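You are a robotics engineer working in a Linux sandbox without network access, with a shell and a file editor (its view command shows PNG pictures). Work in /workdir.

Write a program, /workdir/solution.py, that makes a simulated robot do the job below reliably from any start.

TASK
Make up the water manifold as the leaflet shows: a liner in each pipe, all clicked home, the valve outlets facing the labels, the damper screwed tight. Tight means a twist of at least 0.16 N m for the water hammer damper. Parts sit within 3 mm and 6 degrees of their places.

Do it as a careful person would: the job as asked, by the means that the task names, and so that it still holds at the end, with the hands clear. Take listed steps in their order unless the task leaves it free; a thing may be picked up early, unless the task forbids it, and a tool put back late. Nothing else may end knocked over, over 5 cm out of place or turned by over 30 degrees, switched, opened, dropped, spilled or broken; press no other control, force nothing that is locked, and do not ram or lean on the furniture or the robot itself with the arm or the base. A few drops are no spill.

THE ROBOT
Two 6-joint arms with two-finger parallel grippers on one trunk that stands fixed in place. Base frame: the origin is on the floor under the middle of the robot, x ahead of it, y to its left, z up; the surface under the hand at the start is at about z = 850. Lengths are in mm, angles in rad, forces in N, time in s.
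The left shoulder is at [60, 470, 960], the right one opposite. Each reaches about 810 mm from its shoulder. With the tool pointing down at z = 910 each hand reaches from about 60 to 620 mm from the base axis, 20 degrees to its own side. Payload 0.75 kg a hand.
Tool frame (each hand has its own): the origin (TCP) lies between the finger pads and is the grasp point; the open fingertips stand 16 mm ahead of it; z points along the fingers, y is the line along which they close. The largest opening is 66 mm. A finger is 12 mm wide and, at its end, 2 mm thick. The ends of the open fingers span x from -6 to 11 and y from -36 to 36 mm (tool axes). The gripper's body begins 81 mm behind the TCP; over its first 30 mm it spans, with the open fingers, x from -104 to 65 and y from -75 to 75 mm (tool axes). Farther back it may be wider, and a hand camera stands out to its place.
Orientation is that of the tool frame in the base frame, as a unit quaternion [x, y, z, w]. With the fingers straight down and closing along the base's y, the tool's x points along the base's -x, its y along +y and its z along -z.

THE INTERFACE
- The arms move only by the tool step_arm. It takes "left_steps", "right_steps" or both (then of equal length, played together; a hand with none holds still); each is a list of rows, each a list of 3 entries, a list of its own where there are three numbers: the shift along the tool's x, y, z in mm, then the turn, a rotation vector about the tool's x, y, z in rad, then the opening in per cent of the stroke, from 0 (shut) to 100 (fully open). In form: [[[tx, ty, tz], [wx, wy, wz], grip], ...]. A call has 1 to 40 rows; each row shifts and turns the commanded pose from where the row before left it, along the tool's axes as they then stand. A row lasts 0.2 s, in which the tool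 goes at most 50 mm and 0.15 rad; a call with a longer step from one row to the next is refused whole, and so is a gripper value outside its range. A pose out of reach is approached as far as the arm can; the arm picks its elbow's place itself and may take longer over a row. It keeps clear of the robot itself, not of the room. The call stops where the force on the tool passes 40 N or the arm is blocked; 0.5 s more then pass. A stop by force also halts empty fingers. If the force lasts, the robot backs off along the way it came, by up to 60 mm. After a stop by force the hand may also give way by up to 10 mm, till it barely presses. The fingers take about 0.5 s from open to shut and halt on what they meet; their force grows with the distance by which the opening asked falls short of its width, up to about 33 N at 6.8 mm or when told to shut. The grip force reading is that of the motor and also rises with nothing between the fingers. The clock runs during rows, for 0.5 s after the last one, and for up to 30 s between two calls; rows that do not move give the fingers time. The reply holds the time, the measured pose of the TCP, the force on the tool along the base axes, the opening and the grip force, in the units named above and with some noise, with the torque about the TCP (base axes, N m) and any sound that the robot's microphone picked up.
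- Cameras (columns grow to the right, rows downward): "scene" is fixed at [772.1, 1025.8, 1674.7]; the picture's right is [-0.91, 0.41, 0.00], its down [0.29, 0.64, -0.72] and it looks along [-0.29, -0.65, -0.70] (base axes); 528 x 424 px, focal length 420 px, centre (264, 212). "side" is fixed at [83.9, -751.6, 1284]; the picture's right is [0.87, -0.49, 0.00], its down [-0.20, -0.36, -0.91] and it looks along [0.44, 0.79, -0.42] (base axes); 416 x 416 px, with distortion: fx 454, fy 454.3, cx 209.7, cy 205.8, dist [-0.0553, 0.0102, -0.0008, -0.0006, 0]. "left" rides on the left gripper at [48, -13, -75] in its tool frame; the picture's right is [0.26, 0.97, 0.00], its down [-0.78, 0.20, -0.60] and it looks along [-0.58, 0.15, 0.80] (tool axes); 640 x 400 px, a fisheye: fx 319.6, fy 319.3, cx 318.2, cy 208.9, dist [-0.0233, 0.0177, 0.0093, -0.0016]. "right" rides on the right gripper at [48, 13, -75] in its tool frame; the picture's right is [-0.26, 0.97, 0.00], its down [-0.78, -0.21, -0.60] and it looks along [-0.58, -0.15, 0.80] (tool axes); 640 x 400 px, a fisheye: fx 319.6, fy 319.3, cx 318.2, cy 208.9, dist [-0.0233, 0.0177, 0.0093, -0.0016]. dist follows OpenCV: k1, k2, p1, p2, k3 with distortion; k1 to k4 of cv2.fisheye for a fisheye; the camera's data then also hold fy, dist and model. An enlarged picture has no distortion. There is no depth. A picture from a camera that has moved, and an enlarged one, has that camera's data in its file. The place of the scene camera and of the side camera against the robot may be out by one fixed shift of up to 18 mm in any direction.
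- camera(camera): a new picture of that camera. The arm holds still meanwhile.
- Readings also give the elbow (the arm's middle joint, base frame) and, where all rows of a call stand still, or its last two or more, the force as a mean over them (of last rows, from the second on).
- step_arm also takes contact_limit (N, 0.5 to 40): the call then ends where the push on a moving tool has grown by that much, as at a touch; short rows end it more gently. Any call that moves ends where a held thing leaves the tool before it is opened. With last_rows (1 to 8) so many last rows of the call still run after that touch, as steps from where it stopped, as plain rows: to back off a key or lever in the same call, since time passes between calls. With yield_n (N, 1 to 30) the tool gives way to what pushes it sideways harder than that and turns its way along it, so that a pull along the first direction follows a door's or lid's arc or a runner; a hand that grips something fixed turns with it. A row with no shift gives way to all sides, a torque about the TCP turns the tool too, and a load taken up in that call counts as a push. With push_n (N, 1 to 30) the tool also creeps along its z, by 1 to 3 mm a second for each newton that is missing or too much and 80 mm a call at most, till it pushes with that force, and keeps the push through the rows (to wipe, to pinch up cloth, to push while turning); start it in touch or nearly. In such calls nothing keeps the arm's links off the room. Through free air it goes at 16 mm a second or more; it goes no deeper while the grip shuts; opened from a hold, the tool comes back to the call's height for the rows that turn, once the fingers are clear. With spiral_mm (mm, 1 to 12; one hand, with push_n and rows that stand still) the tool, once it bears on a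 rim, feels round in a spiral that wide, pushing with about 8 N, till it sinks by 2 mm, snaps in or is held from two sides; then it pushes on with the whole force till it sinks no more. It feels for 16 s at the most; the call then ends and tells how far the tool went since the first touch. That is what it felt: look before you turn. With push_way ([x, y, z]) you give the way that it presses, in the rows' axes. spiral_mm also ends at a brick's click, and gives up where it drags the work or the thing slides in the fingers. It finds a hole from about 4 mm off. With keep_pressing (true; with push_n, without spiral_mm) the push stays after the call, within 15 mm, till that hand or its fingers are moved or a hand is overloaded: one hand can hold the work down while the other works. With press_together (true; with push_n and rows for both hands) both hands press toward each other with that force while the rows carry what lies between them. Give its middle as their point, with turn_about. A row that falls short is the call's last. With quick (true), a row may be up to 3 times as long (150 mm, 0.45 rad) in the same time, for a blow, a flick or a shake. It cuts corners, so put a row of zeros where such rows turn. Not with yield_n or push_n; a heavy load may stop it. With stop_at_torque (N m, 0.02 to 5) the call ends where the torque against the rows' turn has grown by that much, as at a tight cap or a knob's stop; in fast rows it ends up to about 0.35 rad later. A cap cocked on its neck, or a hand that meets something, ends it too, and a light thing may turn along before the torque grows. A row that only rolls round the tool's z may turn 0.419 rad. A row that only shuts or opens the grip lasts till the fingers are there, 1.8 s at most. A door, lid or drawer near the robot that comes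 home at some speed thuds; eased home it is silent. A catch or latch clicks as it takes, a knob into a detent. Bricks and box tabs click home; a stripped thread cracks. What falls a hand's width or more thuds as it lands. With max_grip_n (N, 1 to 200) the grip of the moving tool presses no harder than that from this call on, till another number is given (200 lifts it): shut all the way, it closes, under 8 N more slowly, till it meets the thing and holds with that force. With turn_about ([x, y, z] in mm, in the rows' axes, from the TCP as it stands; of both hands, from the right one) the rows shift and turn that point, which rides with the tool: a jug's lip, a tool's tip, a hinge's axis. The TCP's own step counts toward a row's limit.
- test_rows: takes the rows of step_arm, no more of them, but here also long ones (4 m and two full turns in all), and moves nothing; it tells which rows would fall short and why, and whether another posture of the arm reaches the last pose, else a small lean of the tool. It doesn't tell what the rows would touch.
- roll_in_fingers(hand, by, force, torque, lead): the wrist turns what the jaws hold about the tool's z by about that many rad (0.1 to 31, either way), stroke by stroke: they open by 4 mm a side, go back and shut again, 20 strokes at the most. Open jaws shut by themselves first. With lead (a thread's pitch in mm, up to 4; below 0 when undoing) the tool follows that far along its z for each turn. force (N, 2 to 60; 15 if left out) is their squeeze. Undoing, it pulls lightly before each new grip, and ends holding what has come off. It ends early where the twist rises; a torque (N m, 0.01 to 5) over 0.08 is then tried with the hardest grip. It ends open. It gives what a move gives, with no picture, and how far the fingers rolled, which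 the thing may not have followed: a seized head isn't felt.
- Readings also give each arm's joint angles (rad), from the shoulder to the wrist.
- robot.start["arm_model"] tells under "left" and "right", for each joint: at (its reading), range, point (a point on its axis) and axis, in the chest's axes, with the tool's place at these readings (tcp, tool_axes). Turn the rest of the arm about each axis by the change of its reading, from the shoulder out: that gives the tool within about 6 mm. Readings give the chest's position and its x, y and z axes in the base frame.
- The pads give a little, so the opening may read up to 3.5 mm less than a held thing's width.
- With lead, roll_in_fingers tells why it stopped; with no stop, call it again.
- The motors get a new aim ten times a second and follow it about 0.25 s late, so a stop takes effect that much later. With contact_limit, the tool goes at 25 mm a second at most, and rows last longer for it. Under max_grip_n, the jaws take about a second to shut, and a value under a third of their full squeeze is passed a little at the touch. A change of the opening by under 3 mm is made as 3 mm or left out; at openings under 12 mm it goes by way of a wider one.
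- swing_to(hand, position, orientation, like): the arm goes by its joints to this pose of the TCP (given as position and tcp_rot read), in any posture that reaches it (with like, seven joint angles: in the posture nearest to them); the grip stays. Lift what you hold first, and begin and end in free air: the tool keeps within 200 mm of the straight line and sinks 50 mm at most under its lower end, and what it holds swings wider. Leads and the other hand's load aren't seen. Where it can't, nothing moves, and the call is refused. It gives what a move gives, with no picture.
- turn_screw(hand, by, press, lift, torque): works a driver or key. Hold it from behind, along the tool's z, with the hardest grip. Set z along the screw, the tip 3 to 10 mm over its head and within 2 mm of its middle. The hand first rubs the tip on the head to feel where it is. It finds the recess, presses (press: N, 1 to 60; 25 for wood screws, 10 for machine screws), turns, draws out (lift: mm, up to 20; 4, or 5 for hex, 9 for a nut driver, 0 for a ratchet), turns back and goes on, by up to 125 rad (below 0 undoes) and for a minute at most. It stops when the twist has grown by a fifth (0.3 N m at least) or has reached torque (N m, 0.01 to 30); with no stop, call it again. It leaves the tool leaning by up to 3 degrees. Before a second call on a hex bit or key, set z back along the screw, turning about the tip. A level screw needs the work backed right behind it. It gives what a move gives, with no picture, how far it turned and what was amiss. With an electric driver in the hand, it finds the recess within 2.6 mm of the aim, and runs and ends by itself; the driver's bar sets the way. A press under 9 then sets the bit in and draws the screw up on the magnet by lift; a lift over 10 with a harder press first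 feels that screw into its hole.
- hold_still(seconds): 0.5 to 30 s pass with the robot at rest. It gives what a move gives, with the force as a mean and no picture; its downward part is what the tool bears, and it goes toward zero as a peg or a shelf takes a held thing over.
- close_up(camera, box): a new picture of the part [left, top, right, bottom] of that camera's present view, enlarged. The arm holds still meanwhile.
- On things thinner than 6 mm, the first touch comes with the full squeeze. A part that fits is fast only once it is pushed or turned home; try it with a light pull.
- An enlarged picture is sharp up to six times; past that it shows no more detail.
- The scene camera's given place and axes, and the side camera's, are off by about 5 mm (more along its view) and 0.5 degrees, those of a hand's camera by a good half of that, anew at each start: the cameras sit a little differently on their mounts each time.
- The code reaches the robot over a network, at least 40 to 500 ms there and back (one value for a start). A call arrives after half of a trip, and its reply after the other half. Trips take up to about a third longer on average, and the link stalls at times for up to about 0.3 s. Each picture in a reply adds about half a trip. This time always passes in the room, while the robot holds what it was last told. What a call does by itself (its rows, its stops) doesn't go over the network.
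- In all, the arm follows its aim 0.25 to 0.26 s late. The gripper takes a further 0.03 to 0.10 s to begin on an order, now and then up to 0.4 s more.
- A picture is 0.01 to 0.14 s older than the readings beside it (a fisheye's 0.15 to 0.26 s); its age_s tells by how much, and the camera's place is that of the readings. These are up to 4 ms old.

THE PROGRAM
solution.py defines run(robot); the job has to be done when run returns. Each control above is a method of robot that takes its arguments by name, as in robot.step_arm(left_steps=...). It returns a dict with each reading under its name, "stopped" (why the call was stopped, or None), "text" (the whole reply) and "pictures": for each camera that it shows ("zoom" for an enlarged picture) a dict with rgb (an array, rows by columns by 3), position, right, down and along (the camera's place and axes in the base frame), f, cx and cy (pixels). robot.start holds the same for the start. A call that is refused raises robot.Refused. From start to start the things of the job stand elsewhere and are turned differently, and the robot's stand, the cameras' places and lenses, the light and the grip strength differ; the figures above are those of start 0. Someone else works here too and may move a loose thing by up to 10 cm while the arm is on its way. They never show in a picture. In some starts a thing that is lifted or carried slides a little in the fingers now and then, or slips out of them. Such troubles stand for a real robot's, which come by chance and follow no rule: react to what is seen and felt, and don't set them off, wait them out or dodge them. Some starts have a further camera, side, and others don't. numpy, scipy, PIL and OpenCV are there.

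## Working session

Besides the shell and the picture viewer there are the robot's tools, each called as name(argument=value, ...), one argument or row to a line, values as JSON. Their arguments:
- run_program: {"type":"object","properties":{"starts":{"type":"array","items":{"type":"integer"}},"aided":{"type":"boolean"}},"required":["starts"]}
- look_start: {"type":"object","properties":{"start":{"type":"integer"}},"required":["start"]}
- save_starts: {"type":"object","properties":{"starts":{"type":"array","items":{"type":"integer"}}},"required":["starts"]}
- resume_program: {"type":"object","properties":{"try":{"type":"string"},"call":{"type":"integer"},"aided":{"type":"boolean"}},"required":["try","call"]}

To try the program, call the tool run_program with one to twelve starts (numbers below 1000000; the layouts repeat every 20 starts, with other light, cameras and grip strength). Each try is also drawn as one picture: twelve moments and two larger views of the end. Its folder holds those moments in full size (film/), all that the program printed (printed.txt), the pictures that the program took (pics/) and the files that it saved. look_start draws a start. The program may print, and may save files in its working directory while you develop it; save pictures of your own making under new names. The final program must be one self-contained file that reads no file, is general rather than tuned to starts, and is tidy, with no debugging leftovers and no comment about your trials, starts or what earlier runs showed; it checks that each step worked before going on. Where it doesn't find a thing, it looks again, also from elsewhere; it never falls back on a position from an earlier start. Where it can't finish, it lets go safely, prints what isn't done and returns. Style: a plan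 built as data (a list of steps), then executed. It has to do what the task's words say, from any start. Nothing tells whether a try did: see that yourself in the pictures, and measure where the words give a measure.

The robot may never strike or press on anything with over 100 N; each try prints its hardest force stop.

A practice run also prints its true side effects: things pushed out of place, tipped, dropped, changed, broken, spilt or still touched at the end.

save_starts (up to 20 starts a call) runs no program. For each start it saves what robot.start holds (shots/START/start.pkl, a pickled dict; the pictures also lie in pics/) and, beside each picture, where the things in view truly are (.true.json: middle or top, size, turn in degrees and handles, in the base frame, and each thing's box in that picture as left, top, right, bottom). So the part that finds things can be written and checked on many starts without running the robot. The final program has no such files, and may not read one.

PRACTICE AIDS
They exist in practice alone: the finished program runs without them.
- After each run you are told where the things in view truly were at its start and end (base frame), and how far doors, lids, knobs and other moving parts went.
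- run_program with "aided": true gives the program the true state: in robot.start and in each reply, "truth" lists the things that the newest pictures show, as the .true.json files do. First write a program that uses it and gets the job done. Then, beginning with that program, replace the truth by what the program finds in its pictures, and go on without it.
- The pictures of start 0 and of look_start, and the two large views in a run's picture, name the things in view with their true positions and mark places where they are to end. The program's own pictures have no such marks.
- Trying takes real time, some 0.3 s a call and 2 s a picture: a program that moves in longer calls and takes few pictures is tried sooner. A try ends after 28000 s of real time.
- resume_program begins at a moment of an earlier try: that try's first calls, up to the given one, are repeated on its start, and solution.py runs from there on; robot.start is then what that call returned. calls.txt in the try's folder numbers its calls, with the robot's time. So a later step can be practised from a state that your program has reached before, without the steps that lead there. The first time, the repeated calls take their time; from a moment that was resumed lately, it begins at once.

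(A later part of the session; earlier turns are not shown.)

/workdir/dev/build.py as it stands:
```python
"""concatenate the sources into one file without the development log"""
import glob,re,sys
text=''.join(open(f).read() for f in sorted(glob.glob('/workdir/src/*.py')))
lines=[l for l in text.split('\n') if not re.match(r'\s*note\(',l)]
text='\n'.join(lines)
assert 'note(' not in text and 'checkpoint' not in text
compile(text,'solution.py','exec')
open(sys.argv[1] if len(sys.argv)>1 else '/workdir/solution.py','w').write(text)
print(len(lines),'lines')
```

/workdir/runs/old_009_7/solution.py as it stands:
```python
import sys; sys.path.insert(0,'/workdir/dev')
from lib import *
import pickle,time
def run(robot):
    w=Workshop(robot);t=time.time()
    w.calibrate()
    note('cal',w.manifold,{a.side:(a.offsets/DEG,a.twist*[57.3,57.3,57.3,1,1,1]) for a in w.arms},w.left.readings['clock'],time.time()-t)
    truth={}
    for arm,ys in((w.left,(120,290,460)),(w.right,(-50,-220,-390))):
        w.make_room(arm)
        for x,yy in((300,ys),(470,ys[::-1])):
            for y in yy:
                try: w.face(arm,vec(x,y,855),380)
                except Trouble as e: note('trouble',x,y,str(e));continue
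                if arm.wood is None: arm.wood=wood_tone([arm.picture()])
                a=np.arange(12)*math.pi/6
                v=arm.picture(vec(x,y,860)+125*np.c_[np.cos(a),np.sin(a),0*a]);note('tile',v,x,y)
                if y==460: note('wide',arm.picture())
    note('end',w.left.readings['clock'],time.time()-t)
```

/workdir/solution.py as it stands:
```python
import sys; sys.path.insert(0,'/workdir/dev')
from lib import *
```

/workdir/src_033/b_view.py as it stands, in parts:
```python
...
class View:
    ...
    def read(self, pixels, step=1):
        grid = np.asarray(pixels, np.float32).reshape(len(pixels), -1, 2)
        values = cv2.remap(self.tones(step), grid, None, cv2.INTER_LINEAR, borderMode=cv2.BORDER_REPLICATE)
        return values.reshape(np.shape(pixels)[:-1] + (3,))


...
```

run_program(
  starts=[40,41,42,43,44,45,46,47,48,49],
)

```text
start 40: the program ran to its end; ended at 1980 s after 1153 calls; force stops 0; side effects: none; picture: runs/033_start40/film.png
truly, at the start (base frame, mm): brass manifold middle [319.0, 145.0, 887.0], turned -95.0 degrees; pipe liner middle [410.0, 156.0, 863.0], turned 29.0 degrees; pipe liner middle [405.0, 259.0, 863.0], turned -145.0 degrees; pipe liner middle [503.0, 159.0, 863.0], turned -51.0 degrees; pipe liner middle [464.0, 165.0, 863.0], turned 20.0 degrees; short pipe middle [352.0, 403.0, 898.0], turned -90.0 degrees; appliance valve middle [409.0, -61.0, 862.0], turned 99.0 degrees; blue handwheel middle [414.0, 95.0, 861.0], turned 179.0 degrees; long pipe middle [396.0, 403.0, 920.0], turned -90.0 degrees; appliance valve middle [282.0, -184.0, 862.0], turned 71.0 degrees; green handwheel middle [320.0, -373.0, 861.0], turned -109.0 degrees; short pipe middle [308.0,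 403.0, 898.0], turned -90.0 degrees; appliance valve middle [376.0, -290.0, 862.0], turned 98.0 degrees; yellow handwheel middle [304.0, -86.0, 861.0], turned 0.0 degrees; pipe stub middle [418.0, 309.0, 857.0], turned 179.0 degrees; stop end middle [387.0, -374.0, 862.0], turned 106.0 degrees
truly, at the end (base frame, mm): brass manifold middle [324.0, 146.0, 887.0], turned -97.0 degrees; pipe liner middle [339.0, 205.0, 1019.0], turned 54.0 degrees; pipe liner middle [331.0, 145.0, 975.0], turned 65.0 degrees; pipe liner middle [346.0, 264.0, 975.0], turned 71.0 degrees; pipe liner middle [324.0, 85.0, 949.0], turned -37.0 degrees; short pipe middle [331.0, 145.0, 945.0], turned 177.0 degrees; appliance valve middle [338.0, 265.0, 997.0], turned -98.0 degrees; blue handwheel middle [346.0, 264.0, 1030.0], turned -91.0 degrees; long pipe middle [339.0, 204.0, 967.0], turned 112.0 degrees; appliance valve middle [323.0, 146.0, 997.0], turned -98.0 degrees; green handwheel middle [339.0, 204.0, 1074.0], turned 86.0 degrees; short pipe middle [346.0, 264.0, 945.0], turned 121.0 degrees; appliance valve middle [331.0, 205.0, 1041.0], turned -98.0 degrees; yellow handwheel middle [332.0, 145.0, 1030.0], turned -15.0 degrees; pipe stub middle [324.0, 85.0, 932.0], turned 20.0 degrees; stop end middle [324.0, 85.0, 957.0], turned 15.0 degrees
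short pipe on the dishes port: the short pipe was not yet home
liner on the sink port: the liner is not where it was seen
all steps are done

start 41: the program ran to its end; ended at 1425 s after 1095 calls; force stops 0; side effects: none; picture: runs/033_start41/film.png
truly, at the start (base frame, mm): brass manifold middle [335.0, 180.0, 887.0], turned -90.0 degrees; pipe liner middle [471.0, 210.0, 863.0], turned 145.0 degrees; pipe liner middle [262.0, 250.0, 863.0], turned 155.0 degrees; pipe liner middle [441.0, 376.0, 863.0], turned -82.0 degrees; pipe liner middle [424.0, 166.0, 863.0], turned 63.0 degrees; short pipe middle [336.0, 452.0, 898.0], turned -88.0 degrees; appliance valve middle [399.0, -28.0, 862.0], turned 106.0 degrees; blue handwheel middle [425.0, 53.0, 861.0], turned -132.0 degrees; long pipe middle [380.0, 453.0, 920.0], turned -88.0 degrees; appliance valve middle [385.0, -321.0, 862.0], turned 121.0 degrees; green handwheel middle [260.0, -182.0, 861.0], turned 101.0 degrees; short pipe middle [292.0, 451.0, 898.0], turned -88.0 degrees; appliance valve middle [386.0, -192.0, 862.0], turned 54.0 degrees; yellow handwheel middle [249.0, -24.0, 861.0], turned 64.0 degrees; pipe stub middle [428.0, 280.0, 857.0], turned -178.0 degrees; stop end middle [273.0, -373.0, 862.0], turned -143.0 degrees
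truly, at the end (base frame, mm): brass manifold middle [332.0, 181.0, 887.0], turned -91.0 degrees; pipe liner middle [342.0, 301.0, 975.0], turned 95.0 degrees; pipe liner middle [339.0, 121.0, 949.0], turned -140.0 degrees; pipe liner middle [340.0, 181.0, 975.0], turned -136.0 degrees; pipe liner middle [341.0, 241.0, 1019.0], turned 74.0 degrees; short pipe middle [340.0, 181.0, 945.0], turned -174.0 degrees; appliance valve middle [332.0, 181.0, 997.0], turned -92.0 degrees; blue handwheel middle [342.0, 301.0, 1030.0], turned 123.0 degrees; long pipe middle [341.0, 241.0, 967.0], turned 5.0 degrees; appliance valve middle [332.0, 241.0, 1041.0], turned -92.0 degrees; green handwheel middle [340.0, 241.0, 1074.0], turned 159.0 degrees; short pipe middle [342.0, 301.0, 945.0], turned 122.0 degrees; appliance valve middle [334.0, 301.0, 997.0], turned -91.0 degrees; yellow handwheel middle [340.0, 181.0, 1030.0], turned 79.0 degrees; pipe stub middle [339.0, 121.0, 932.0], turned -75.0 degrees; stop end middle [339.0, 121.0, 957.0], turned -151.0 degrees
all steps are done

start 42: the program ran to its end; ended at 1596 s after 1236 calls; force stops 0; side effects: none; picture: runs/033_start42/film.png
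truly, at the start (base frame, mm): brass manifold middle [365.0, 204.0, 887.0], turned -87.0 degrees; pipe liner middle [466.0, 215.0, 863.0], turned 64.0 degrees; pipe liner middle [462.0, 267.0, 863.0], turned 113.0 degrees; pipe liner middle [309.0, 532.0, 863.0], turned 42.0 degrees; pipe liner middle [277.0, 154.0, 863.0], turned -20.0 degrees; short pipe middle [430.0, 475.0, 898.0], turned -97.0 degrees; appliance valve middle [410.0, -154.0, 862.0], turned -14.0 degrees; blue handwheel middle [340.0, -129.0, 861.0], turned 72.0 degrees; long pipe middle [473.0, 470.0, 920.0], turned -97.0 degrees; appliance valve middle [344.0, -22.0, 862.0], turned -48.0 degrees; green handwheel middle [424.0, -229.0, 861.0], turned 20.0 degrees; short pipe middle [386.0, 481.0, 898.0], turned -97.0 degrees; appliance valve middle [413.0, -79.0, 862.0], turned -20.0 degrees; yellow handwheel middle [320.0, -313.0, 861.0], turned -59.0 degrees; pipe stub middle [340.0, 398.0, 857.0], turned -99.0 degrees; stop end middle [456.0, 26.0, 862.0], turned 178.0 degrees
truly, at the end (base frame, mm): brass manifold middle [365.0, 203.0, 887.0], turned -87.0 degrees; pipe liner middle [367.0, 324.0, 975.0], turned 41.0 degrees; pipe liner middle [370.0, 263.0, 1019.0], turned 143.0 degrees; pipe liner middle [376.0, 144.0, 949.0], turned -155.0 degrees; pipe liner middle [373.0, 203.0, 975.0], turned -16.0 degrees; short pipe middle [367.0, 324.0, 945.0], turned -129.0 degrees; appliance valve middle [365.0, 203.0, 997.0], turned -88.0 degrees; blue handwheel middle [367.0, 324.0, 1030.0], turned 85.0 degrees; long pipe middle [370.0, 264.0, 967.0], turned -67.0 degrees; appliance valve middle [362.0, 263.0, 1041.0], turned -87.0 degrees; green handwheel middle [370.0, 263.0, 1074.0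], turned -160.0 degrees; short pipe middle [373.0, 204.0, 945.0], turned -96.0 degrees; appliance valve middle [359.0, 323.0, 997.0], turned -88.0 degrees; yellow handwheel middle [373.0, 204.0, 1030.0], turned 64.0 degrees; pipe stub middle [376.0, 144.0, 932.0], turned -107.0 degrees; stop end middle [376.0, 144.0, 957.0], turned 20.0 degrees
damper on the damper port: a finger met something beside the damper
pipe stub on the spare port: a finger met something beside the pipe stub
all steps are done

start 43: the program ran to its end; ended at 1469 s after 1178 calls; force stops 0; side effects: none; picture: runs/033_start43/film.png
truly, at the start (base frame, mm): brass manifold middle [435.0, 232.0, 887.0], turned -89.0 degrees; pipe liner middle [542.0, 445.0, 863.0], turned -81.0 degrees; pipe liner middle [340.0, 206.0, 863.0], turned 66.0 degrees; pipe liner middle [514.0, 327.0, 863.0], turned -107.0 degrees; pipe liner middle [356.0, 301.0, 863.0], turned -66.0 degrees; short pipe middle [448.0, 492.0, 898.0], turned -94.0 degrees; appliance valve middle [447.0, -8.0, 862.0], turned -165.0 degrees; blue handwheel middle [375.0, -15.0, 861.0], turned -37.0 degrees; long pipe middle [492.0, 489.0, 920.0], turned -94.0 degrees; appliance valve middle [514.0, -40.0, 862.0], turned -139.0 degrees; green handwheel middle [499.0, -154.0, 861.0], turned 147.0 degrees; short pipe middle [404.0, 495.0, 898.0], turned -94.0 degrees; appliance valve middle [466.0, -224.0, 862.0], turned -61.0 degrees; yellow handwheel middle [371.0, -99.0, 861.0], turned 178.0 degrees; pipe stub middle [541.0, 510.0, 857.0], turned -97.0 degrees; stop end middle [429.0, -135.0, 862.0], turned 100.0 degrees
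truly, at the end (base frame, mm): brass manifold middle [434.0, 233.0, 887.0], turned -89.0 degrees; pipe liner middle [441.0, 353.0, 975.0], turned -142.0 degrees; pipe liner middle [442.0, 293.0, 1019.0], turned 156.0 degrees; pipe liner middle [443.0, 173.0, 949.0], turned -14.0 degrees; pipe liner middle [442.0, 233.0, 975.0], turned 64.0 degrees; short pipe middle [441.0, 353.0, 945.0], turned -22.0 degrees; appliance valve middle [433.0, 353.0, 997.0], turned -89.0 degrees; blue handwheel middle [441.0, 353.0, 1030.0], turned 83.0 degrees; long pipe middle [442.0, 293.0, 967.0], turned -74.0 degrees; appliance valve middle [434.0, 232.0, 997.0], turned -90.0 degrees; green handwheel middle [441.0, 293.0, 1074.0], turned -169.0 degrees; short pipe middle [442.0, 233.0, 945.0], turned -175.0 degrees; appliance valve middle [433.0, 293.0, 1041.0], turned -90.0 degrees; yellow handwheel middle [442.0, 231.0, 1030.0], turned 162.0 degrees; pipe stub middle [443.0, 173.0, 932.0], turned -96.0 degrees; stop end middle [443.0, 173.0, 957.0], turned -167.0 degrees
all steps are done

start 44: the program ran to its end; ended at 1547 s after 1223 calls; force stops 0; side effects: none; picture: runs/033_start44/film.png
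truly, at the start (base frame, mm): brass manifold middle [435.0, 180.0, 887.0], turned -90.0 degrees; pipe liner middle [506.0, 120.0, 863.0], turned -66.0 degrees; pipe liner middle [341.0, 222.0, 863.0], turned 179.0 degrees; pipe liner middle [517.0, 83.0, 863.0], turned -141.0 degrees; pipe liner middle [359.0, 64.0, 863.0], turned -146.0 degrees; short pipe middle [452.0, 453.0, 898.0], turned -90.0 degrees; appliance valve middle [514.0, -294.0, 862.0], turned 157.0 degrees; blue handwheel middle [364.0, -92.0, 861.0], turned 72.0 degrees; long pipe middle [496.0, 453.0, 920.0], turned -90.0 degrees; appliance valve middle [461.0, -92.0, 862.0], turned 119.0 degrees; green handwheel middle [520.0, -92.0, 861.0], turned -128.0 degrees; short pipe middle [408.0, 453.0, 898.0], turned -90.0 degrees; appliance valve middle [436.0, -191.0, 881.0], turned -93.0 degrees; yellow handwheel middle [435.0, -24.0, 861.0], turned 74.0 degrees; pipe stub middle [522.0, 342.0, 857.0], turned 168.0 degrees; stop end middle [498.0, -176.0, 862.0], turned 94.0 degrees
truly, at the end (base frame, mm): brass manifold middle [408.0, 206.0, 887.0], turned -90.0 degrees; pipe liner middle [415.0, 326.0, 975.0], turned -94.0 degrees; pipe liner middle [416.0, 265.0, 1019.0], turned -170.0 degrees; pipe liner middle [416.0, 205.0, 975.0], turned -53.0 degrees; pipe liner middle [416.0, 146.0, 949.0], turned 164.0 degrees; short pipe middle [416.0, 206.0, 945.0], turned -109.0 degrees; appliance valve middle [407.0, 265.0, 1041.0], turned -90.0 degrees; blue handwheel middle [415.0, 325.0, 1030.0], turned 87.0 degrees; long pipe middle [416.0, 266.0, 967.0], turned -91.0 degrees; appliance valve middle [407.0, 326.0, 997.0], turned -90.0 degrees; green handwheel middle [415.0, 265.0,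 1074.0], turned -68.0 degrees; short pipe middle [415.0, 326.0, 945.0], turned 130.0 degrees; appliance valve middle [408.0, 206.0, 998.0], turned -88.0 degrees; yellow handwheel middle [417.0, 206.0, 1030.0], turned 106.0 degrees; pipe stub middle [416.0, 146.0, 932.0], turned -89.0 degrees; stop end middle [416.0, 146.0, 957.0], turned -151.0 degrees
all steps are done

start 45: the program ran to its end; ended at 1910 s after 1225 calls; force stops 0; side effects: none; picture: runs/033_start45/film.png
truly, at the start (base frame, mm): brass manifold middle [350.0, 144.0, 887.0], turned -89.0 degrees; pipe liner middle [437.0, 268.0, 863.0], turned 146.0 degrees; pipe liner middle [263.0, 162.0, 863.0], turned -147.0 degrees; pipe liner middle [428.0, 203.0, 863.0], turned -176.0 degrees; pipe liner middle [441.0, 360.0, 863.0], turned -88.0 degrees; short pipe middle [352.0, 403.0, 898.0], turned -90.0 degrees; appliance valve middle [250.0, 106.0, 862.0], turned 101.0 degrees; blue handwheel middle [387.0, -121.0, 861.0], turned -178.0 degrees; long pipe middle [396.0, 403.0, 920.0], turned -90.0 degrees; appliance valve middle [274.0, -147.0, 862.0], turned 70.0 degrees; green handwheel middle [402.0, -195.0, 861.0], turned -44.0 degrees; short pipe middle [308.0, 403.0, 898.0], turned -90.0 degrees; appliance valve middle [384.0, -351.0, 862.0], turned 146.0 degrees; yellow handwheel middle [436.0, 15.0, 861.0], turned -93.0 degrees; pipe stub middle [257.0, 439.0, 857.0], turned 171.0 degrees; stop end middle [280.0, -391.0, 862.0], turned -26.0 degrees
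truly, at the end (base frame, mm): brass manifold middle [349.0, 144.0, 887.0], turned -90.0 degrees; pipe liner middle [356.0, 264.0, 975.0], turned 133.0 degrees; pipe liner middle [357.0, 204.0, 1019.0], turned -10.0 degrees; pipe liner middle [357.0, 84.0, 949.0], turned -112.0 degrees; pipe liner middle [357.0, 144.0, 975.0], turned -134.0 degrees; short pipe middle [357.0, 144.0, 945.0], turned -176.0 degrees; appliance valve middle [348.0, 204.0, 1041.0], turned -90.0 degrees; blue handwheel middle [356.0, 264.0, 1030.0], turned -178.0 degrees; long pipe middle [356.0, 204.0, 967.0], turned -20.0 degrees; appliance valve middle [348.0, 264.0, 997.0], turned -89.0 degrees; green handwheel middle [356.0, 204.0, 1074.0], turned 16.0 degrees; short pipe middle [356.0, 264.0, 945.0], turned -6.0 degrees; appliance valve middle [348.0, 144.0, 997.0], turned -90.0 degrees; yellow handwheel middle [356.0, 144.0, 1030.0], turned -109.0 degrees; pipe stub middle [357.0, 84.0, 932.0], turned -96.0 degrees; stop end middle [357.0, 84.0, 957.0], turned 15.0 degrees
all steps are done

start 46: the program ran to its end; ended at 1735 s after 1363 calls; force stops 0; side effects: none; picture: runs/033_start46/film.png
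truly, at the start (base frame, mm): brass manifold middle [335.0, 230.0, 887.0], turned -90.0 degrees; pipe liner middle [232.0, 298.0, 863.0], turned -48.0 degrees; pipe liner middle [419.0, 157.0, 863.0], turned 158.0 degrees; pipe liner middle [431.0, 320.0, 863.0], turned 124.0 degrees; pipe liner middle [245.0, 370.0, 863.0], turned 20.0 degrees; short pipe middle [352.0, 503.0, 898.0], turned -90.0 degrees; appliance valve middle [367.0, -1.0, 862.0], turned 147.0 degrees; blue handwheel middle [273.0, -294.0, 861.0], turned -154.0 degrees; long pipe middle [396.0, 503.0, 920.0], turned -90.0 degrees; appliance valve middle [430.0, 85.0, 862.0], turned -61.0 degrees; green handwheel middle [368.0, -265.0, 861.0], turned -64.0 degrees; short pipe middle [308.0, 503.0, 898.0], turned -90.0 degrees; appliance valve middle [265.0, -66.0, 862.0], turned 26.0 degrees; yellow handwheel middle [425.0, 265.0, 861.0], turned 19.0 degrees; pipe stub middle [444.0, 459.0, 857.0], turned -88.0 degrees; stop end middle [426.0, -169.0, 862.0], turned -78.0 degrees
truly, at the end (base frame, mm): brass manifold middle [335.0, 230.0, 887.0], turned -90.0 degrees; pipe liner middle [343.0, 350.0, 975.0], turned -47.0 degrees; pipe liner middle [343.0, 230.0, 975.0], turned 66.0 degrees; pipe liner middle [342.0, 170.0, 949.0], turned -23.0 degrees; pipe liner middle [342.0, 290.0, 1019.0], turned -7.0 degrees; short pipe middle [343.0, 230.0, 945.0], turned -44.0 degrees; appliance valve middle [334.0, 230.0, 997.0], turned -90.0 degrees; blue handwheel middle [342.0, 350.0, 1030.0], turned 177.0 degrees; long pipe middle [343.0, 290.0, 967.0], turned -69.0 degrees; appliance valve middle [334.0, 290.0, 1041.0], turned -90.0 degrees; green handwheel middle [342.0, 290.0, 1074.0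], turned -5.0 degrees; short pipe middle [343.0, 350.0, 945.0], turned 100.0 degrees; appliance valve middle [334.0, 350.0, 997.0], turned -89.0 degrees; yellow handwheel middle [342.0, 230.0, 1030.0], turned -71.0 degrees; pipe stub middle [342.0, 170.0, 932.0], turned -101.0 degrees; stop end middle [342.0, 170.0, 957.0], turned 49.0 degrees
liner on the sink port: the liner is not where it was seen
stop end on the spare port: a finger met something beside the stop end
all steps are done

start 47: the program ran to its end; ended at 1624 s after 1229 calls; force stops 0; side effects: none; picture: runs/033_start47/film.png
truly, at the start (base frame, mm): brass manifold middle [335.0, 130.0, 887.0], turned -90.0 degrees; pipe liner middle [259.0, 170.0, 863.0], turned -87.0 degrees; pipe liner middle [425.0, 305.0, 856.0], turned -169.0 degrees; pipe liner middle [409.0, 91.0, 863.0], turned -43.0 degrees; pipe liner middle [255.0, 240.0, 863.0], turned -48.0 degrees; short pipe middle [374.0, 405.0, 898.0], turned -80.0 degrees; appliance valve middle [359.0, -81.0, 862.0], turned 89.0 degrees; blue handwheel middle [308.0, -152.0, 861.0], turned 79.0 degrees; long pipe middle [418.0, 413.0, 920.0], turned -80.0 degrees; appliance valve middle [407.0, -150.0, 862.0], turned 105.0 degrees; green handwheel middle [309.0, -427.0, 861.0], turned 68.0 degrees; short pipe middle [331.0, 398.0, 898.0], turned -80.0 degrees; appliance valve middle [399.0, -216.0, 881.0], turned -46.0 degrees; yellow handwheel middle [245.0, 51.0, 861.0], turned 31.0 degrees; pipe stub middle [428.0, 191.0, 857.0], turned -146.0 degrees; stop end middle [244.0, -148.0, 862.0], turned -122.0 degrees
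truly, at the end (base frame, mm): brass manifold middle [330.0, 130.0, 887.0], turned -91.0 degrees; pipe liner middle [338.0, 130.0, 975.0], turned 62.0 degrees; pipe liner middle [337.0, 70.0, 949.0], turned -3.0 degrees; pipe liner middle [338.0, 190.0, 1019.0], turned -14.0 degrees; pipe liner middle [339.0, 250.0, 975.0], turned 73.0 degrees; short pipe middle [338.0, 130.0, 945.0], turned -32.0 degrees; appliance valve middle [331.0, 251.0, 997.0], turned -91.0 degrees; blue handwheel middle [339.0, 251.0, 1030.0], turned 105.0 degrees; long pipe middle [339.0, 190.0, 967.0], turned -77.0 degrees; appliance valve middle [329.0, 130.0, 997.0], turned -91.0 degrees; green handwheel middle [338.0, 190.0, 1074.0], turned 167.0 degrees; short pipe middle [340.0, 250.0, 945.0], turned 53.0 degrees; appliance valve middle [330.0, 190.0, 1041.0], turned -91.0 degrees; yellow handwheel middle [337.0, 130.0, 1030.0], turned 136.0 degrees; pipe stub middle [337.0, 70.0, 932.0], turned -110.0 degrees; stop end middle [337.0, 70.0, 957.0], turned 15.0 degrees
all steps are done

start 48: the program ran to its end; ended at 2138 s after 1311 calls; force stops 0; side effects: none; picture: runs/033_start48/film.png
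truly, at the start (base frame, mm): brass manifold middle [335.0, 80.0, 887.0], turned -90.0 degrees; pipe liner middle [327.0, 283.0, 863.0], turned 50.0 degrees; pipe liner middle [229.0, 216.0, 863.0], turned 159.0 degrees; pipe liner middle [443.0, 359.0, 863.0], turned 168.0 degrees; pipe liner middle [422.0, 235.0, 863.0], turned -8.0 degrees; short pipe middle [347.0, 361.0, 898.0], turned -97.0 degrees; appliance valve middle [304.0, -169.0, 881.0], turned -49.0 degrees; blue handwheel middle [424.0, -81.0, 861.0], turned 92.0 degrees; long pipe middle [391.0, 355.0, 920.0], turned -97.0 degrees; appliance valve middle [390.0, -164.0, 862.0], turned 63.0 degrees; green handwheel middle [269.0, -253.0, 861.0], turned 81.0 degrees; short pipe middle [303.0, 367.0, 898.0], turned -97.0 degrees; appliance valve middle [353.0, -269.0, 862.0], turned -161.0 degrees; yellow handwheel middle [426.0, -12.0, 861.0], turned 38.0 degrees; pipe stub middle [436.0, 150.0, 857.0], turned 110.0 degrees; stop end middle [420.0, -305.0, 862.0], turned -135.0 degrees
truly, at the end (base frame, mm): brass manifold middle [336.0, 81.0, 887.0], turned -91.0 degrees; pipe liner middle [343.0, 21.0, 949.0], turned 152.0 degrees; pipe liner middle [344.0, 141.0, 1019.0], turned -138.0 degrees; pipe liner middle [344.0, 81.0, 975.0], turned 123.0 degrees; pipe liner middle [345.0, 200.0, 975.0], turned -50.0 degrees; short pipe middle [344.0, 81.0, 945.0], turned -137.0 degrees; appliance valve middle [335.0, 81.0, 997.0], turned -91.0 degrees; blue handwheel middle [345.0, 201.0, 1030.0], turned -42.0 degrees; long pipe middle [344.0, 141.0, 967.0], turned -78.0 degrees; appliance valve middle [337.0, 201.0, 997.0], turned -91.0 degrees; green handwheel middle [344.0, 141.0, 1074.0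], turned 20.0 degrees; short pipe middle [345.0, 201.0, 945.0], turned 128.0 degrees; appliance valve middle [336.0, 141.0, 1041.0], turned -91.0 degrees; yellow handwheel middle [344.0, 81.0, 1030.0], turned 9.0 degrees; pipe stub middle [343.0, 21.0, 932.0], turned -121.0 degrees; stop end middle [343.0, 21.0, 957.0], turned 149.0 degrees
valve on the dishes port: a finger met something beside the valve
all steps are done

start 49: the program ran to its end; ended at 1886 s after 1254 calls; force stops 0; side effects: none; picture: runs/033_start49/film.png
truly, at the start (base frame, mm): brass manifold middle [335.0, 130.0, 887.0], turned -90.0 degrees; pipe liner middle [440.0, 190.0, 863.0], turned -72.0 degrees; pipe liner middle [433.0, 63.0, 863.0], turned -161.0 degrees; pipe liner middle [257.0, 188.0, 863.0], turned -77.0 degrees; pipe liner middle [353.0, 433.0, 863.0], turned 114.0 degrees; short pipe middle [352.0, 403.0, 898.0], turned -90.0 degrees; appliance valve middle [243.0, 60.0, 862.0], turned 96.0 degrees; blue handwheel middle [324.0, -103.0, 861.0], turned -13.0 degrees; long pipe middle [396.0, 403.0, 920.0], turned -90.0 degrees; appliance valve middle [412.0, -95.0, 862.0], turned -23.0 degrees; green handwheel middle [261.0, -201.0, 861.0], turned 169.0 degrees; short pipe middle [308.0, 403.0, 898.0], turned -90.0 degrees; appliance valve middle [309.0, -390.0, 862.0], turned 159.0 degrees; yellow handwheel middle [254.0, -82.0, 861.0], turned 123.0 degrees; pipe stub middle [439.0, 346.0, 857.0], turned -6.0 degrees; stop end middle [419.0, -194.0, 862.0], turned -13.0 degrees
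truly, at the end (base frame, mm): brass manifold middle [331.0, 132.0, 887.0], turned -92.0 degrees; pipe liner middle [342.0, 252.0, 975.0], turned -102.0 degrees; pipe liner middle [340.0, 192.0, 1019.0], turned -116.0 degrees; pipe liner middle [338.0, 132.0, 975.0], turned 55.0 degrees; pipe liner middle [336.0, 72.0, 949.0], turned -151.0 degrees; short pipe middle [339.0, 132.0, 945.0], turned -50.0 degrees; appliance valve middle [334.0, 252.0, 997.0], turned -92.0 degrees; blue handwheel middle [342.0, 252.0, 1030.0], turned -43.0 degrees; long pipe middle [340.0, 192.0, 967.0], turned -69.0 degrees; appliance valve middle [332.0, 192.0, 1041.0], turned -92.0 degrees; green handwheel middle [339.0, 192.0, 1074.0], turned 63.0 degrees; short pipe middle [342.0, 252.0, 945.0], turned -141.0 degrees; appliance valve middle [330.0, 132.0, 997.0], turned -91.0 degrees; yellow handwheel middle [338.0, 132.0, 1030.0], turned 137.0 degrees; pipe stub middle [337.0, 72.0, 932.0], turned 54.0 degrees; stop end middle [337.0, 72.0, 957.0], turned -165.0 degrees
damper on the damper port: the right hand was stopped on its way
all steps are done
```

```bash
cd /workdir; cp -r src src_033; ls runs/033_start40 | head -30; for r in runs/033_*; do echo "== $r"; grep "TROUBLE\|blocked\|turn valve\|drawn" $r/notes.txt | cut -c1-200; grep -h "STOP\|heard" $r/moves.txt | grep -v "snap\|contact_limit\|stop_at_torque" | cut -c1-260; done
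```

```text
calls.txt
cp_0.pkl
cp_1.pkl
cp_10.pkl
cp_11.pkl
cp_12.pkl
cp_13.pkl
cp_14.pkl
cp_15.pkl
cp_16.pkl
cp_17.pkl
cp_18.pkl
cp_19.pkl
cp_2.pkl
cp_20.pkl
cp_3.pkl
cp_4.pkl
cp_5.pkl
cp_6.pkl
cp_7.pkl
cp_8.pkl
cp_9.pkl
film
film.png
moves.txt
notes.pkl
notes.txt
pics
printed.txt
solution.py
== runs/033_start40
249 TROUBLE short pipe on the dishes port Trouble('the short pipe was not yet home') 
307 TROUBLE liner on the sink port Trouble('the liner is not where it was seen') 
== runs/033_start41
== runs/033_start42
55 blocked [ 0.87 -3.16 23.06] [-0.08, 0.19, 0.0] [7.4, 9.6, -1.4] [1.   0.09 0.01]
56 TROUBLE damper on the damper port Trouble('a finger met something beside the damper') 
263 blocked [-0.43  0.25  3.76] [0.19, -0.17, -0.03] [-4.6, -8.8, 8.0] [-0. -1. -0.]
264 TROUBLE pipe stub on the spare port Trouble('a finger met something beside the pipe stub') 
== runs/033_start43
== runs/033_start44
60 drawn [ 0.    0.    0.44 -0.04  1.77  0.  ]
== runs/033_start45
== runs/033_start46
318 TROUBLE liner on the sink port Trouble('the liner is not where it was seen') 
440 blocked [ 0.86 -1.4   4.43] [-0.16, -0.12, -0.12] [-3.5, -2.0, 5.6] [ 0.98  0.18 -0.  ]
441 TROUBLE stop end on the spare port Trouble('a finger met something beside the stop end') 
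== runs/033_start47
== runs/033_start48
484 blocked [ 0.39 -0.92 11.62] [-0.05, -0.01, 0.01] [2.9, 2.5, -2.1] [0.95 0.32 0.  ]
485 TROUBLE valve on the dishes port Trouble('a finger met something beside the valve') 
== runs/033_start49
80 TROUBLE damper on the damper port Trouble('the right hand was stopped on its way') 
142 right step_arm {} 15 t 267.4 [ 367.64 -216.33  974.73] F [0.8, -0.3, -0.6] op 0.0 22.8 STOP stopped in row 7 (right hand): the held thing left the tool; the commanded pose is now the measured one heard: thud | stopped in row 7 (right hand): the held thing 
```

```bash
cd /workdir; sed -n 50,62p runs/033_start42/notes.txt | cut -c1-170; grep "STEP" runs/033_start42/notes.txt | head -1; awk '$1>=98 && $1<=125' runs/033_start42/moves.txt | cut -c1-210; echo; sed -n 478,490p runs/033_start48/notes.txt | cut -c1-170
```

```text
50 hold damper [ 483.71 -126.34  866.77] right side 180 0 0 36 48.00 3.70
51 inspect view fit 0.77/199 damper [-0.86 -1.44 20.62  1.9  -1.42  2.7 ] [0.77] 1
52 inspect view fit 0.79/187 damper [ 0.23  0.97  0.01  0.48 -0.78 -0.68] [0.79] 1
53 touch [-3.41 -1.79 23.48] [-6.2, -4.6, -1.4] [0.1, -0.22, -0.02]
54 touch [-3.71 -2.31 23.05] [1.1, 0.3, 3.6] [-0.01, -0.33, -0.07]
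55 blocked [ 0.87 -3.16 23.06] [-0.08, 0.19, 0.0] [7.4, 9.6, -1.4] [1.   0.09 0.01]
56 TROUBLE damper on the damper port Trouble('a finger met something beside the damper') 
57 hold damper [ 484.15 -124.29  864.15] right side 180 0 24 36 42.00 20.76
58 inspect view fit 0.86/188 damper [-0.06  0.04  0.56 -0.97 -0.78  0.22] [0.86] 1
59 inspect view fit 0.84/182 damper [-0.32 -0.19 -0.28  0.36 -0.78 -0.62] [0.84] 1
60 take damper 30.80 32.80 [4.3, 3.5, 3.0]
61 seat view fit 0.86/154 damper [-87.11  56.22 -86.84 -36.14  -1.14  11.38] [0.97 1.46 0.02] [ 1. -0. -0.]
62 meeting top 4 614 [[  -0.46    0.73   -0.5 ]  [ 323.72  -64.94 1046.08]]
49 STEP damper on the damper port 140.90 cp 0 call 101
98 right step_arm {} 5 t 138.9 [ 431.65 -332.97 1135.  ] F [8.8, 3.9, 5.1] op 65.9 0.0  
100 right step_arm {} 5 t 140.9 [ 426.72 -433.13 1141.28] F [4.5, -0.5, 2.1] op 65.9 0.1  
102 right step_arm {} 15 t 174.6 [ 484.68 -133.85  959.83] F [-4.5, -3.4, -0.4] op 48.1 0.0  
104 right step_arm {'contact_limit': np.float64(13.0)} 10 t 178.6 [ 486.26 -128.69  902.76] F [0.5, -0.7, 6.5] op 47.8 0.0  
105 right step_arm {} 1 t 179.4 [ 484.66 -127.81  898.97] F [-6.0, -3.9, 4.8] op 47.8 0.1  
106 right step_arm {} 1 t 180.2 [ 482.33 -128.07  895.27] F [2.3, 1.0, 4.9] op 47.8 0.1  
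107 right step_arm {} 1 t 181.0 [ 482.24 -128.28  894.89] F [-1.9, 0.5, 4.5] op 47.8 0.0  
108 right step_arm {} 1 t 181.8 [ 482.34 -128.29  894.79] F [0.1, 2.5, 3.7] op 47.8 0.0  
109 right step_arm {} 1 t 182.6 [ 482.36 -128.49  895.11] F [-11.8, -6.6, -1.2] op 47.8 0.0  
110 right step_arm {} 1 t 183.4 [ 483.05 -128.85  895.98] F [-4.4, -0.3, 1.3] op 47.5 0.2  
111 right step_arm {} 1 t 184.2 [ 483.37 -128.87  896.04] F [-2.1, 1.9, 3.3] op 47.2 0.1  
113 right step_arm {'contact_limit': np.float64(13.0)} 6 t 186.5 [ 485.85 -127.19  895.69] F [-6.2, -4.6, -1.4] op 48.1 0.1 STOP stopped in row 5 (right hand): the force on the tool changed by as much as was as
114 right step_arm {'contact_limit': np.float64(16.0)} 5 t 188.3 [ 486.23 -126.86  895.28] F [1.1, 0.3, 3.6] op 47.2 0.0 STOP stopped in row 5 (right hand): the force on the tool changed by as much as was asked
115 right step_arm {'contact_limit': np.float64(19.0)} 5 t 190.1 [ 486.53 -127.03  894.35] F [-1.0, 0.4, 18.8] op 47.0 0.0  
116 right step_arm {} 1 t 190.9 [ 485.2  -126.96  892.78] F [-11.2, -7.1, 7.6] op 47.5 0.1  
117 right step_arm {} 1 t 191.7 [ 481.75 -129.4   887.77] F [-11.1, -7.6, 1.5] op 47.8 0.0  
118 right step_arm {} 1 t 192.5 [ 482.02 -130.42  888.81] F [-4.7, -2.5, 0.5] op 47.8 0.2  
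119 right step_arm {} 1 t 193.3 [ 483.   -130.35  889.55] F [-1.7, 2.5, -0.5] op 47.2 0.1  
120 right step_arm {} 1 t 194.1 [ 483.29 -130.41  889.87] F [-4.3, 0.1, -4.0] op 47.2 0.0  
121 right step_arm {} 1 t 194.9 [ 484.12 -130.5   890.82] F [0.4, 2.8, -3.8] op 47.5 0.1  
122 right step_arm {} 1 t 195.7 [ 487.67 -130.83  895.21] F [7.4, 9.6, -1.4] op 47.8 0.1  
123 right step_arm {} 4 t 197.1 [ 491.91 -137.63  929.1 ] F [4.0, 2.7, -4.4] op 48.1 0.0  
124 right step_arm {} 6 t 199.2 [ 450.71 -134.47  952.04] F [7.0, 8.2, 0.0] op 42.1 0.1  

478 base view fit 0.86/339 [ 0.35 -0.01 -0.03  0.1   0.34 -0.58]
479 fitted view fit 0.77/202  valve [ 0.05 -0.09 -0.22  0.27 -0.4   0.29] [0.77, 0.78, 0.35, 0.29] True
480 STEP valve on the dishes port 1394.30 cp 11 call 861
481 hold valve [ 365.94 -264.56  865.25] right side 180 0 0 11 35.00 4.23
482 inspect view fit 0.87/173 valve [ 1.24  0.04 -2.66 -0.42  1.55  0.82] [0.87] 1
483 inspect view fit 0.88/185 valve [-1.22 -0.27  0.62 -0.29 -0.29  0.14] [0.88] 1
484 blocked [ 0.39 -0.92 11.62] [-0.05, -0.01, 0.01] [2.9, 2.5, -2.1] [0.95 0.32 0.  ]
485 TROUBLE valve on the dishes port Trouble('a finger met something beside the valve') 
486 hold valve [ 316.09 -161.8   883.02] right top 180 0 0 33 41.00 4.59
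487 inspect view fit 0.82/207 valve [ 0.22 -0.24  0.21  0.58 -0.06  1.12] [0.82] 1
488 inspect view fit 0.80/196 valve [-0.11 -0.16 -0.02  0.03 -0.11 -0.11] [0.8] 1
489 take valve 23.60 33.00 [-0.4, 0.1, 0.3]
490 seat view fit 0.80/171 valve [-179.9     0.16   -0.02    1.61   -0.68   41.69] [-0.29  0.43 -0.88] [-0.    0.01 -1.  ]
```

View /workdir/runs/033_start49/film.png

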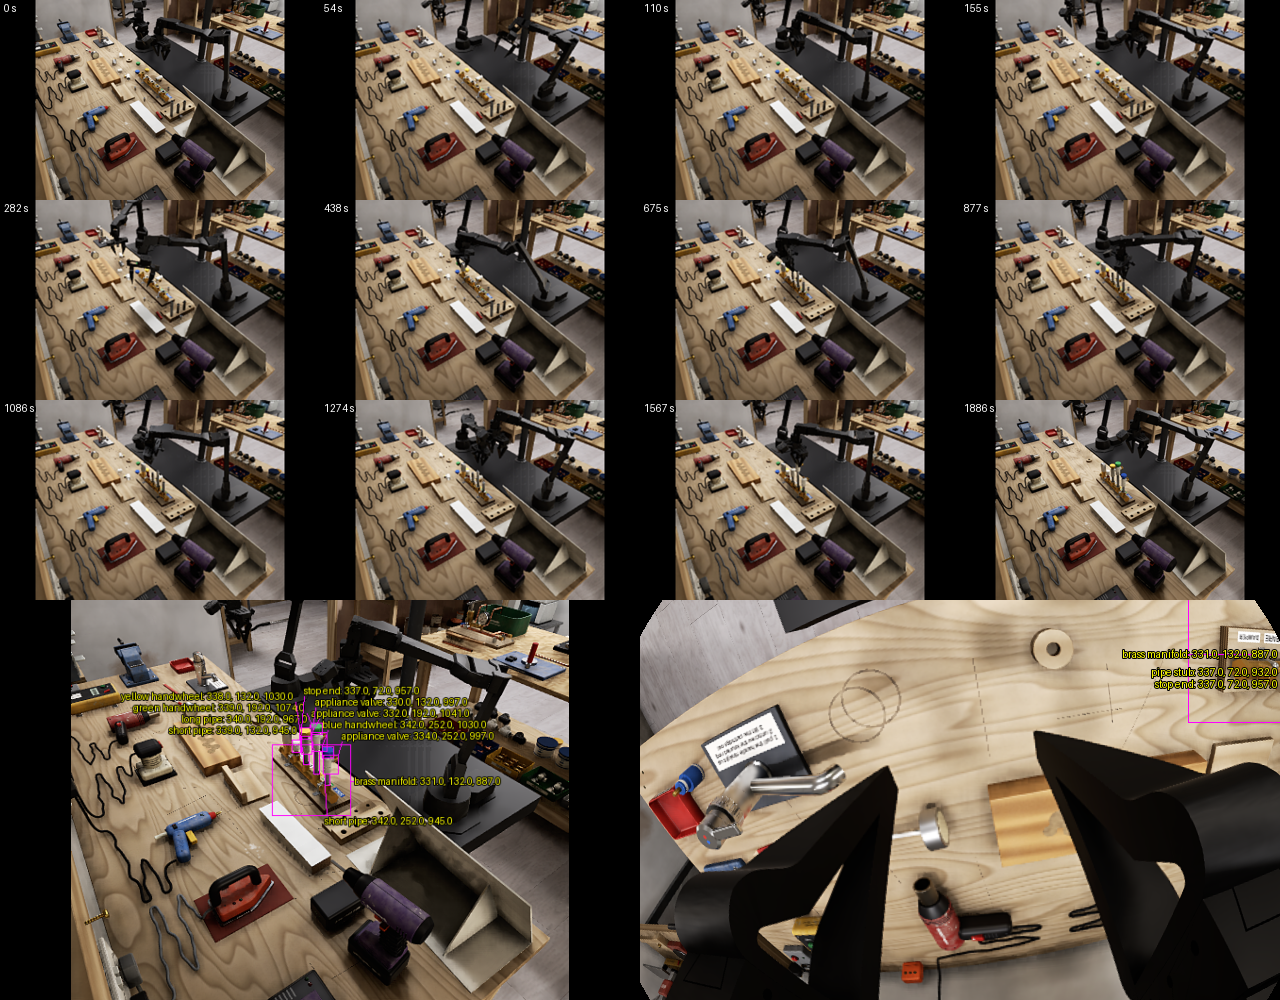

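```bash
cd /workdir; python3 dev/build.py /tmp/built.py; python3 -m pyflakes /tmp/built.py 2>&1 | head; cat > dev/unused.py <<'EOF'
"""names that are defined but never used, and locals that are never read"""
import ast,sys,collections,re
src=open(sys.argv[1]).read();tree=ast.parse(src)
words=collections.Counter(n.id for n in ast.walk(tree) if isinstance(n,ast.Name) and isinstance(n.ctx,ast.Load))
words.update(n.attr for n in ast.walk(tree) if isinstance(n,ast.Attribute) and isinstance(n.ctx,ast.Load))
for n in ast.walk(tree):
    if isinstance(n,(ast.FunctionDef,ast.ClassDef)) and not words[n.name] and not n.name.startswith('__'): print('unused def',n.name)
    if isinstance(n,ast.alias) and not words[(n.asname or n.name).split('.')[0]]: print('unused import',n.name)
    if isinstance(n,ast.Attribute) and isinstance(n.ctx,ast.Store) and not words[n.attr]: print('unused attr',n.attr)
    if isinstance(n,ast.FunctionDef):
        loads={m.id for m in ast.walk(n) if isinstance(m,ast.Name) and isinstance(m.ctx,ast.Load)}
        for m in ast.walk(n):
            if isinstance(m,ast.Name) and isinstance(m.ctx,ast.Store) and m.id not in loads and m.id!='_': print('unused local',n.name,m.id)
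        for a in n.args.args:
            if a.arg not in loads and a.arg!='self': print('unused arg',n.name,a.arg)
for n in tree.body:
    if isinstance(n,ast.Assign):
        for m in ast.walk(n):
            if isinstance(m,ast.Name) and isinstance(m.ctx,ast.Store) and not words[m.id]: print('unused global',m.id)
print('long lines',sum(len(l)>130 for l in src.split('\n')),max(map(len,src.split('\n'))))
EOF
python3 dev/unused.py /tmp/built.py; grep -n "#" /tmp/built.py | grep -v "# -----" | cut -c1-170
```

```text
2760 lines
python3.13: No module named pyflakes
unused local pick cost
unused def run
unused arg edges eye
unused arg edges eye
long lines 13 138
18:DOWN = np.diag([-1.0, 1.0, -1.0])       # tool axes with the fingers straight down
29:# A computation that fails on an odd picture counts as a trouble, too.
192:EDGE_HALF = 0.035       # tone step a pixel at which an edge counts by half
207:        self.hand = None        # (tool pose, opening) of the hand that carries the camera
208:        self.screens = []       # things that hide what is behind them, as (shape, pose)
343:    support: float = 0.0    # share of the expected edges that were found
344:    count: float = 0.0      # edge samples in view; foreshortened ones count less
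346:    doubt: float = 0.0      # for how far it lies from where it was expected
428:# Tone of each material (see View.tones) against that of the bench's wood, and how far it can be relied on.
459:        self.creases = set(creases)     # rings that show although the material is the same on both sides
462:        self.rough = set(rough)         # faces that are not truly round and give no outline
463:        self.normals = unit(np.c_[np.diff(self.height), -np.diff(self.radius)])     # (radial, axial)
616:        self.sunk = -1.0    # what lies under this height is out of sight
647:# A finger as planes (n, d) with n . p <= d inside, in tool axes with y counted outward from the pad.
658:MARK = 22.4             # a pipe has a thick line this far from its foot
720:    HANDHOLD = vec(0, -30, 52)      # the tool's place for a grip on the tube between two ports
750:    FLOOR = 6.0     # what stands in a hole stands this much higher than the bench
771:    SLOPE = vec(148, 0, 268)    # from the lower edge to the upper one
811:BODY_POINTS = np.vstack([box_points((-42, -78, -100), (28, 78, -72), 11),      # rail
812:                         box_points((38, -28, -94), (65, 28, -68), 10),        # camera
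813:                         box_points((-122, -26, -140), (-42, 26, -94), 13),    # bracket opposite the camera
814:                         box_points((-40, -36, -230), (28, 36, -100), 24)])    # wrist
880:TOUCH = 13.0        # a push that grows by this much is a touch, not the joints' friction
881:STIFFNESS = vec(43, 265, 227, 10, 37, 10) * 1000    # of the soft joints, N mm a radian
890:        self.handed = -np.sign(self.chain.axes[5] @ self.chain.tool[:3, 2])     # the last joint's sense, counterclockwise
891:        self.offsets = np.zeros(6)      # true joint angles less the read ones
892:        self.twist = np.zeros(6)        # true seat of the camera against the told one
895:        self.grip = 100.0               # the opening asked for, in per cent
896:        self.wood = None                # tone of the bench in this camera
899:        self.snaps = 0                  # heard so far while this arm moved
900:        self.fell_short = False         # its last call asked for a pose out of reach
995:    # -- pictures
1023:    # -- motion
1127:BENCH = 850.0       # about; the calibration finds the level
1170:NEAREST = 190.0     # nothing stands nearer to the robot than this
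1220:# The ways in which a part may rest: (tilt of its axis from upright, turn about its axis) in degrees.
1238:        gain = 3 + 3.6 * (name == "yellow") * (view.rgb[..., 1] >= 250)     # overexposed yellow is pale
1329:    holder: object = None       # the arm that has it
1330:    seat: np.ndarray = None     # its pose in that arm's tool frame
1331:    place: np.ndarray = None    # its pose on the manifold once it has been put there
1332:    fast: bool = False          # it was heard to snap or felt to be tight, or needs neither
1333:    failures: int = 0           # with the present grip, or at its present spot
1334:    tried: list = field(default_factory=list)       # turns of the hand that these failures came with
1415:        if SHAPES[kind].colour == "grey":       # upright, a grey pipe takes on the colour of the wood around it
1517:SIGHT = {"left": unit(vec(-0.25, 0.05, 1)), "right": unit(vec(-0.25, -0.05, 1))}    # clear of the fingers, tool axes
1524:        self.level, self.front = BENCH, NEAREST         # the bench's height and where it begins
1525:        self.fitter = self.left                         # the arm that fits the part that is next
1528:        self.stacks = {port: [] for port in PORTS}      # what has been put on each port, from the bottom up
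1529:        self.lost = []                                  # things that were not found again where they had been
1530:        self.touched = Relief(BENCH + 5)                # where a finger has met something unseen
1531:        self.clutter = Relief(BENCH)                    # what may stand on the bench besides the known things
1600:    # -- moving
1658:SURE = 0.56     # a thing of lower quality may be something else that resembles the part
1846:SPARE = 16.0        # where there is room, the jaws open this much wider than the part
1853:    depth: float            # how far it goes into or onto what is under it
1857:    aside: float = 1.2      # from the tool's axis toward the middle of the pads
1906:    lean: float             # about the line along which the jaws close
1907:    tilt: float             # about a lying part's axis
1941:            cost += 0.7     # the camera would be on the far side from the top or the outlet
1943:            cost += 2 * axis[0] + 9 * (axis[0] > 0.3 and thing.shape.length > 50)       # it would see the part end on
2213:                rolling = 40 * abs((tool @ thing.seat)[1, 2]) / (spot[0] - shop.front)      # it could roll toward the edge
2278:TIGHT = 0.21        # N m beyond the joint's friction; at least 0.16 is asked
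2279:WRIST_WOUND, WRIST_SPENT = 2.7, -1.6    # the last joint's angle at the start and at the end of a screwing stroke
2676:    remedy: object = push_home      # for a part that is in its place but not yet home
2682:# The leaflet's stages in their order; within a stage, in the order that leaves the hand most room.
2701:LAST_CHECK = list({step.port: step for step in PLAN}.values())      # the top part of each port, once more
```

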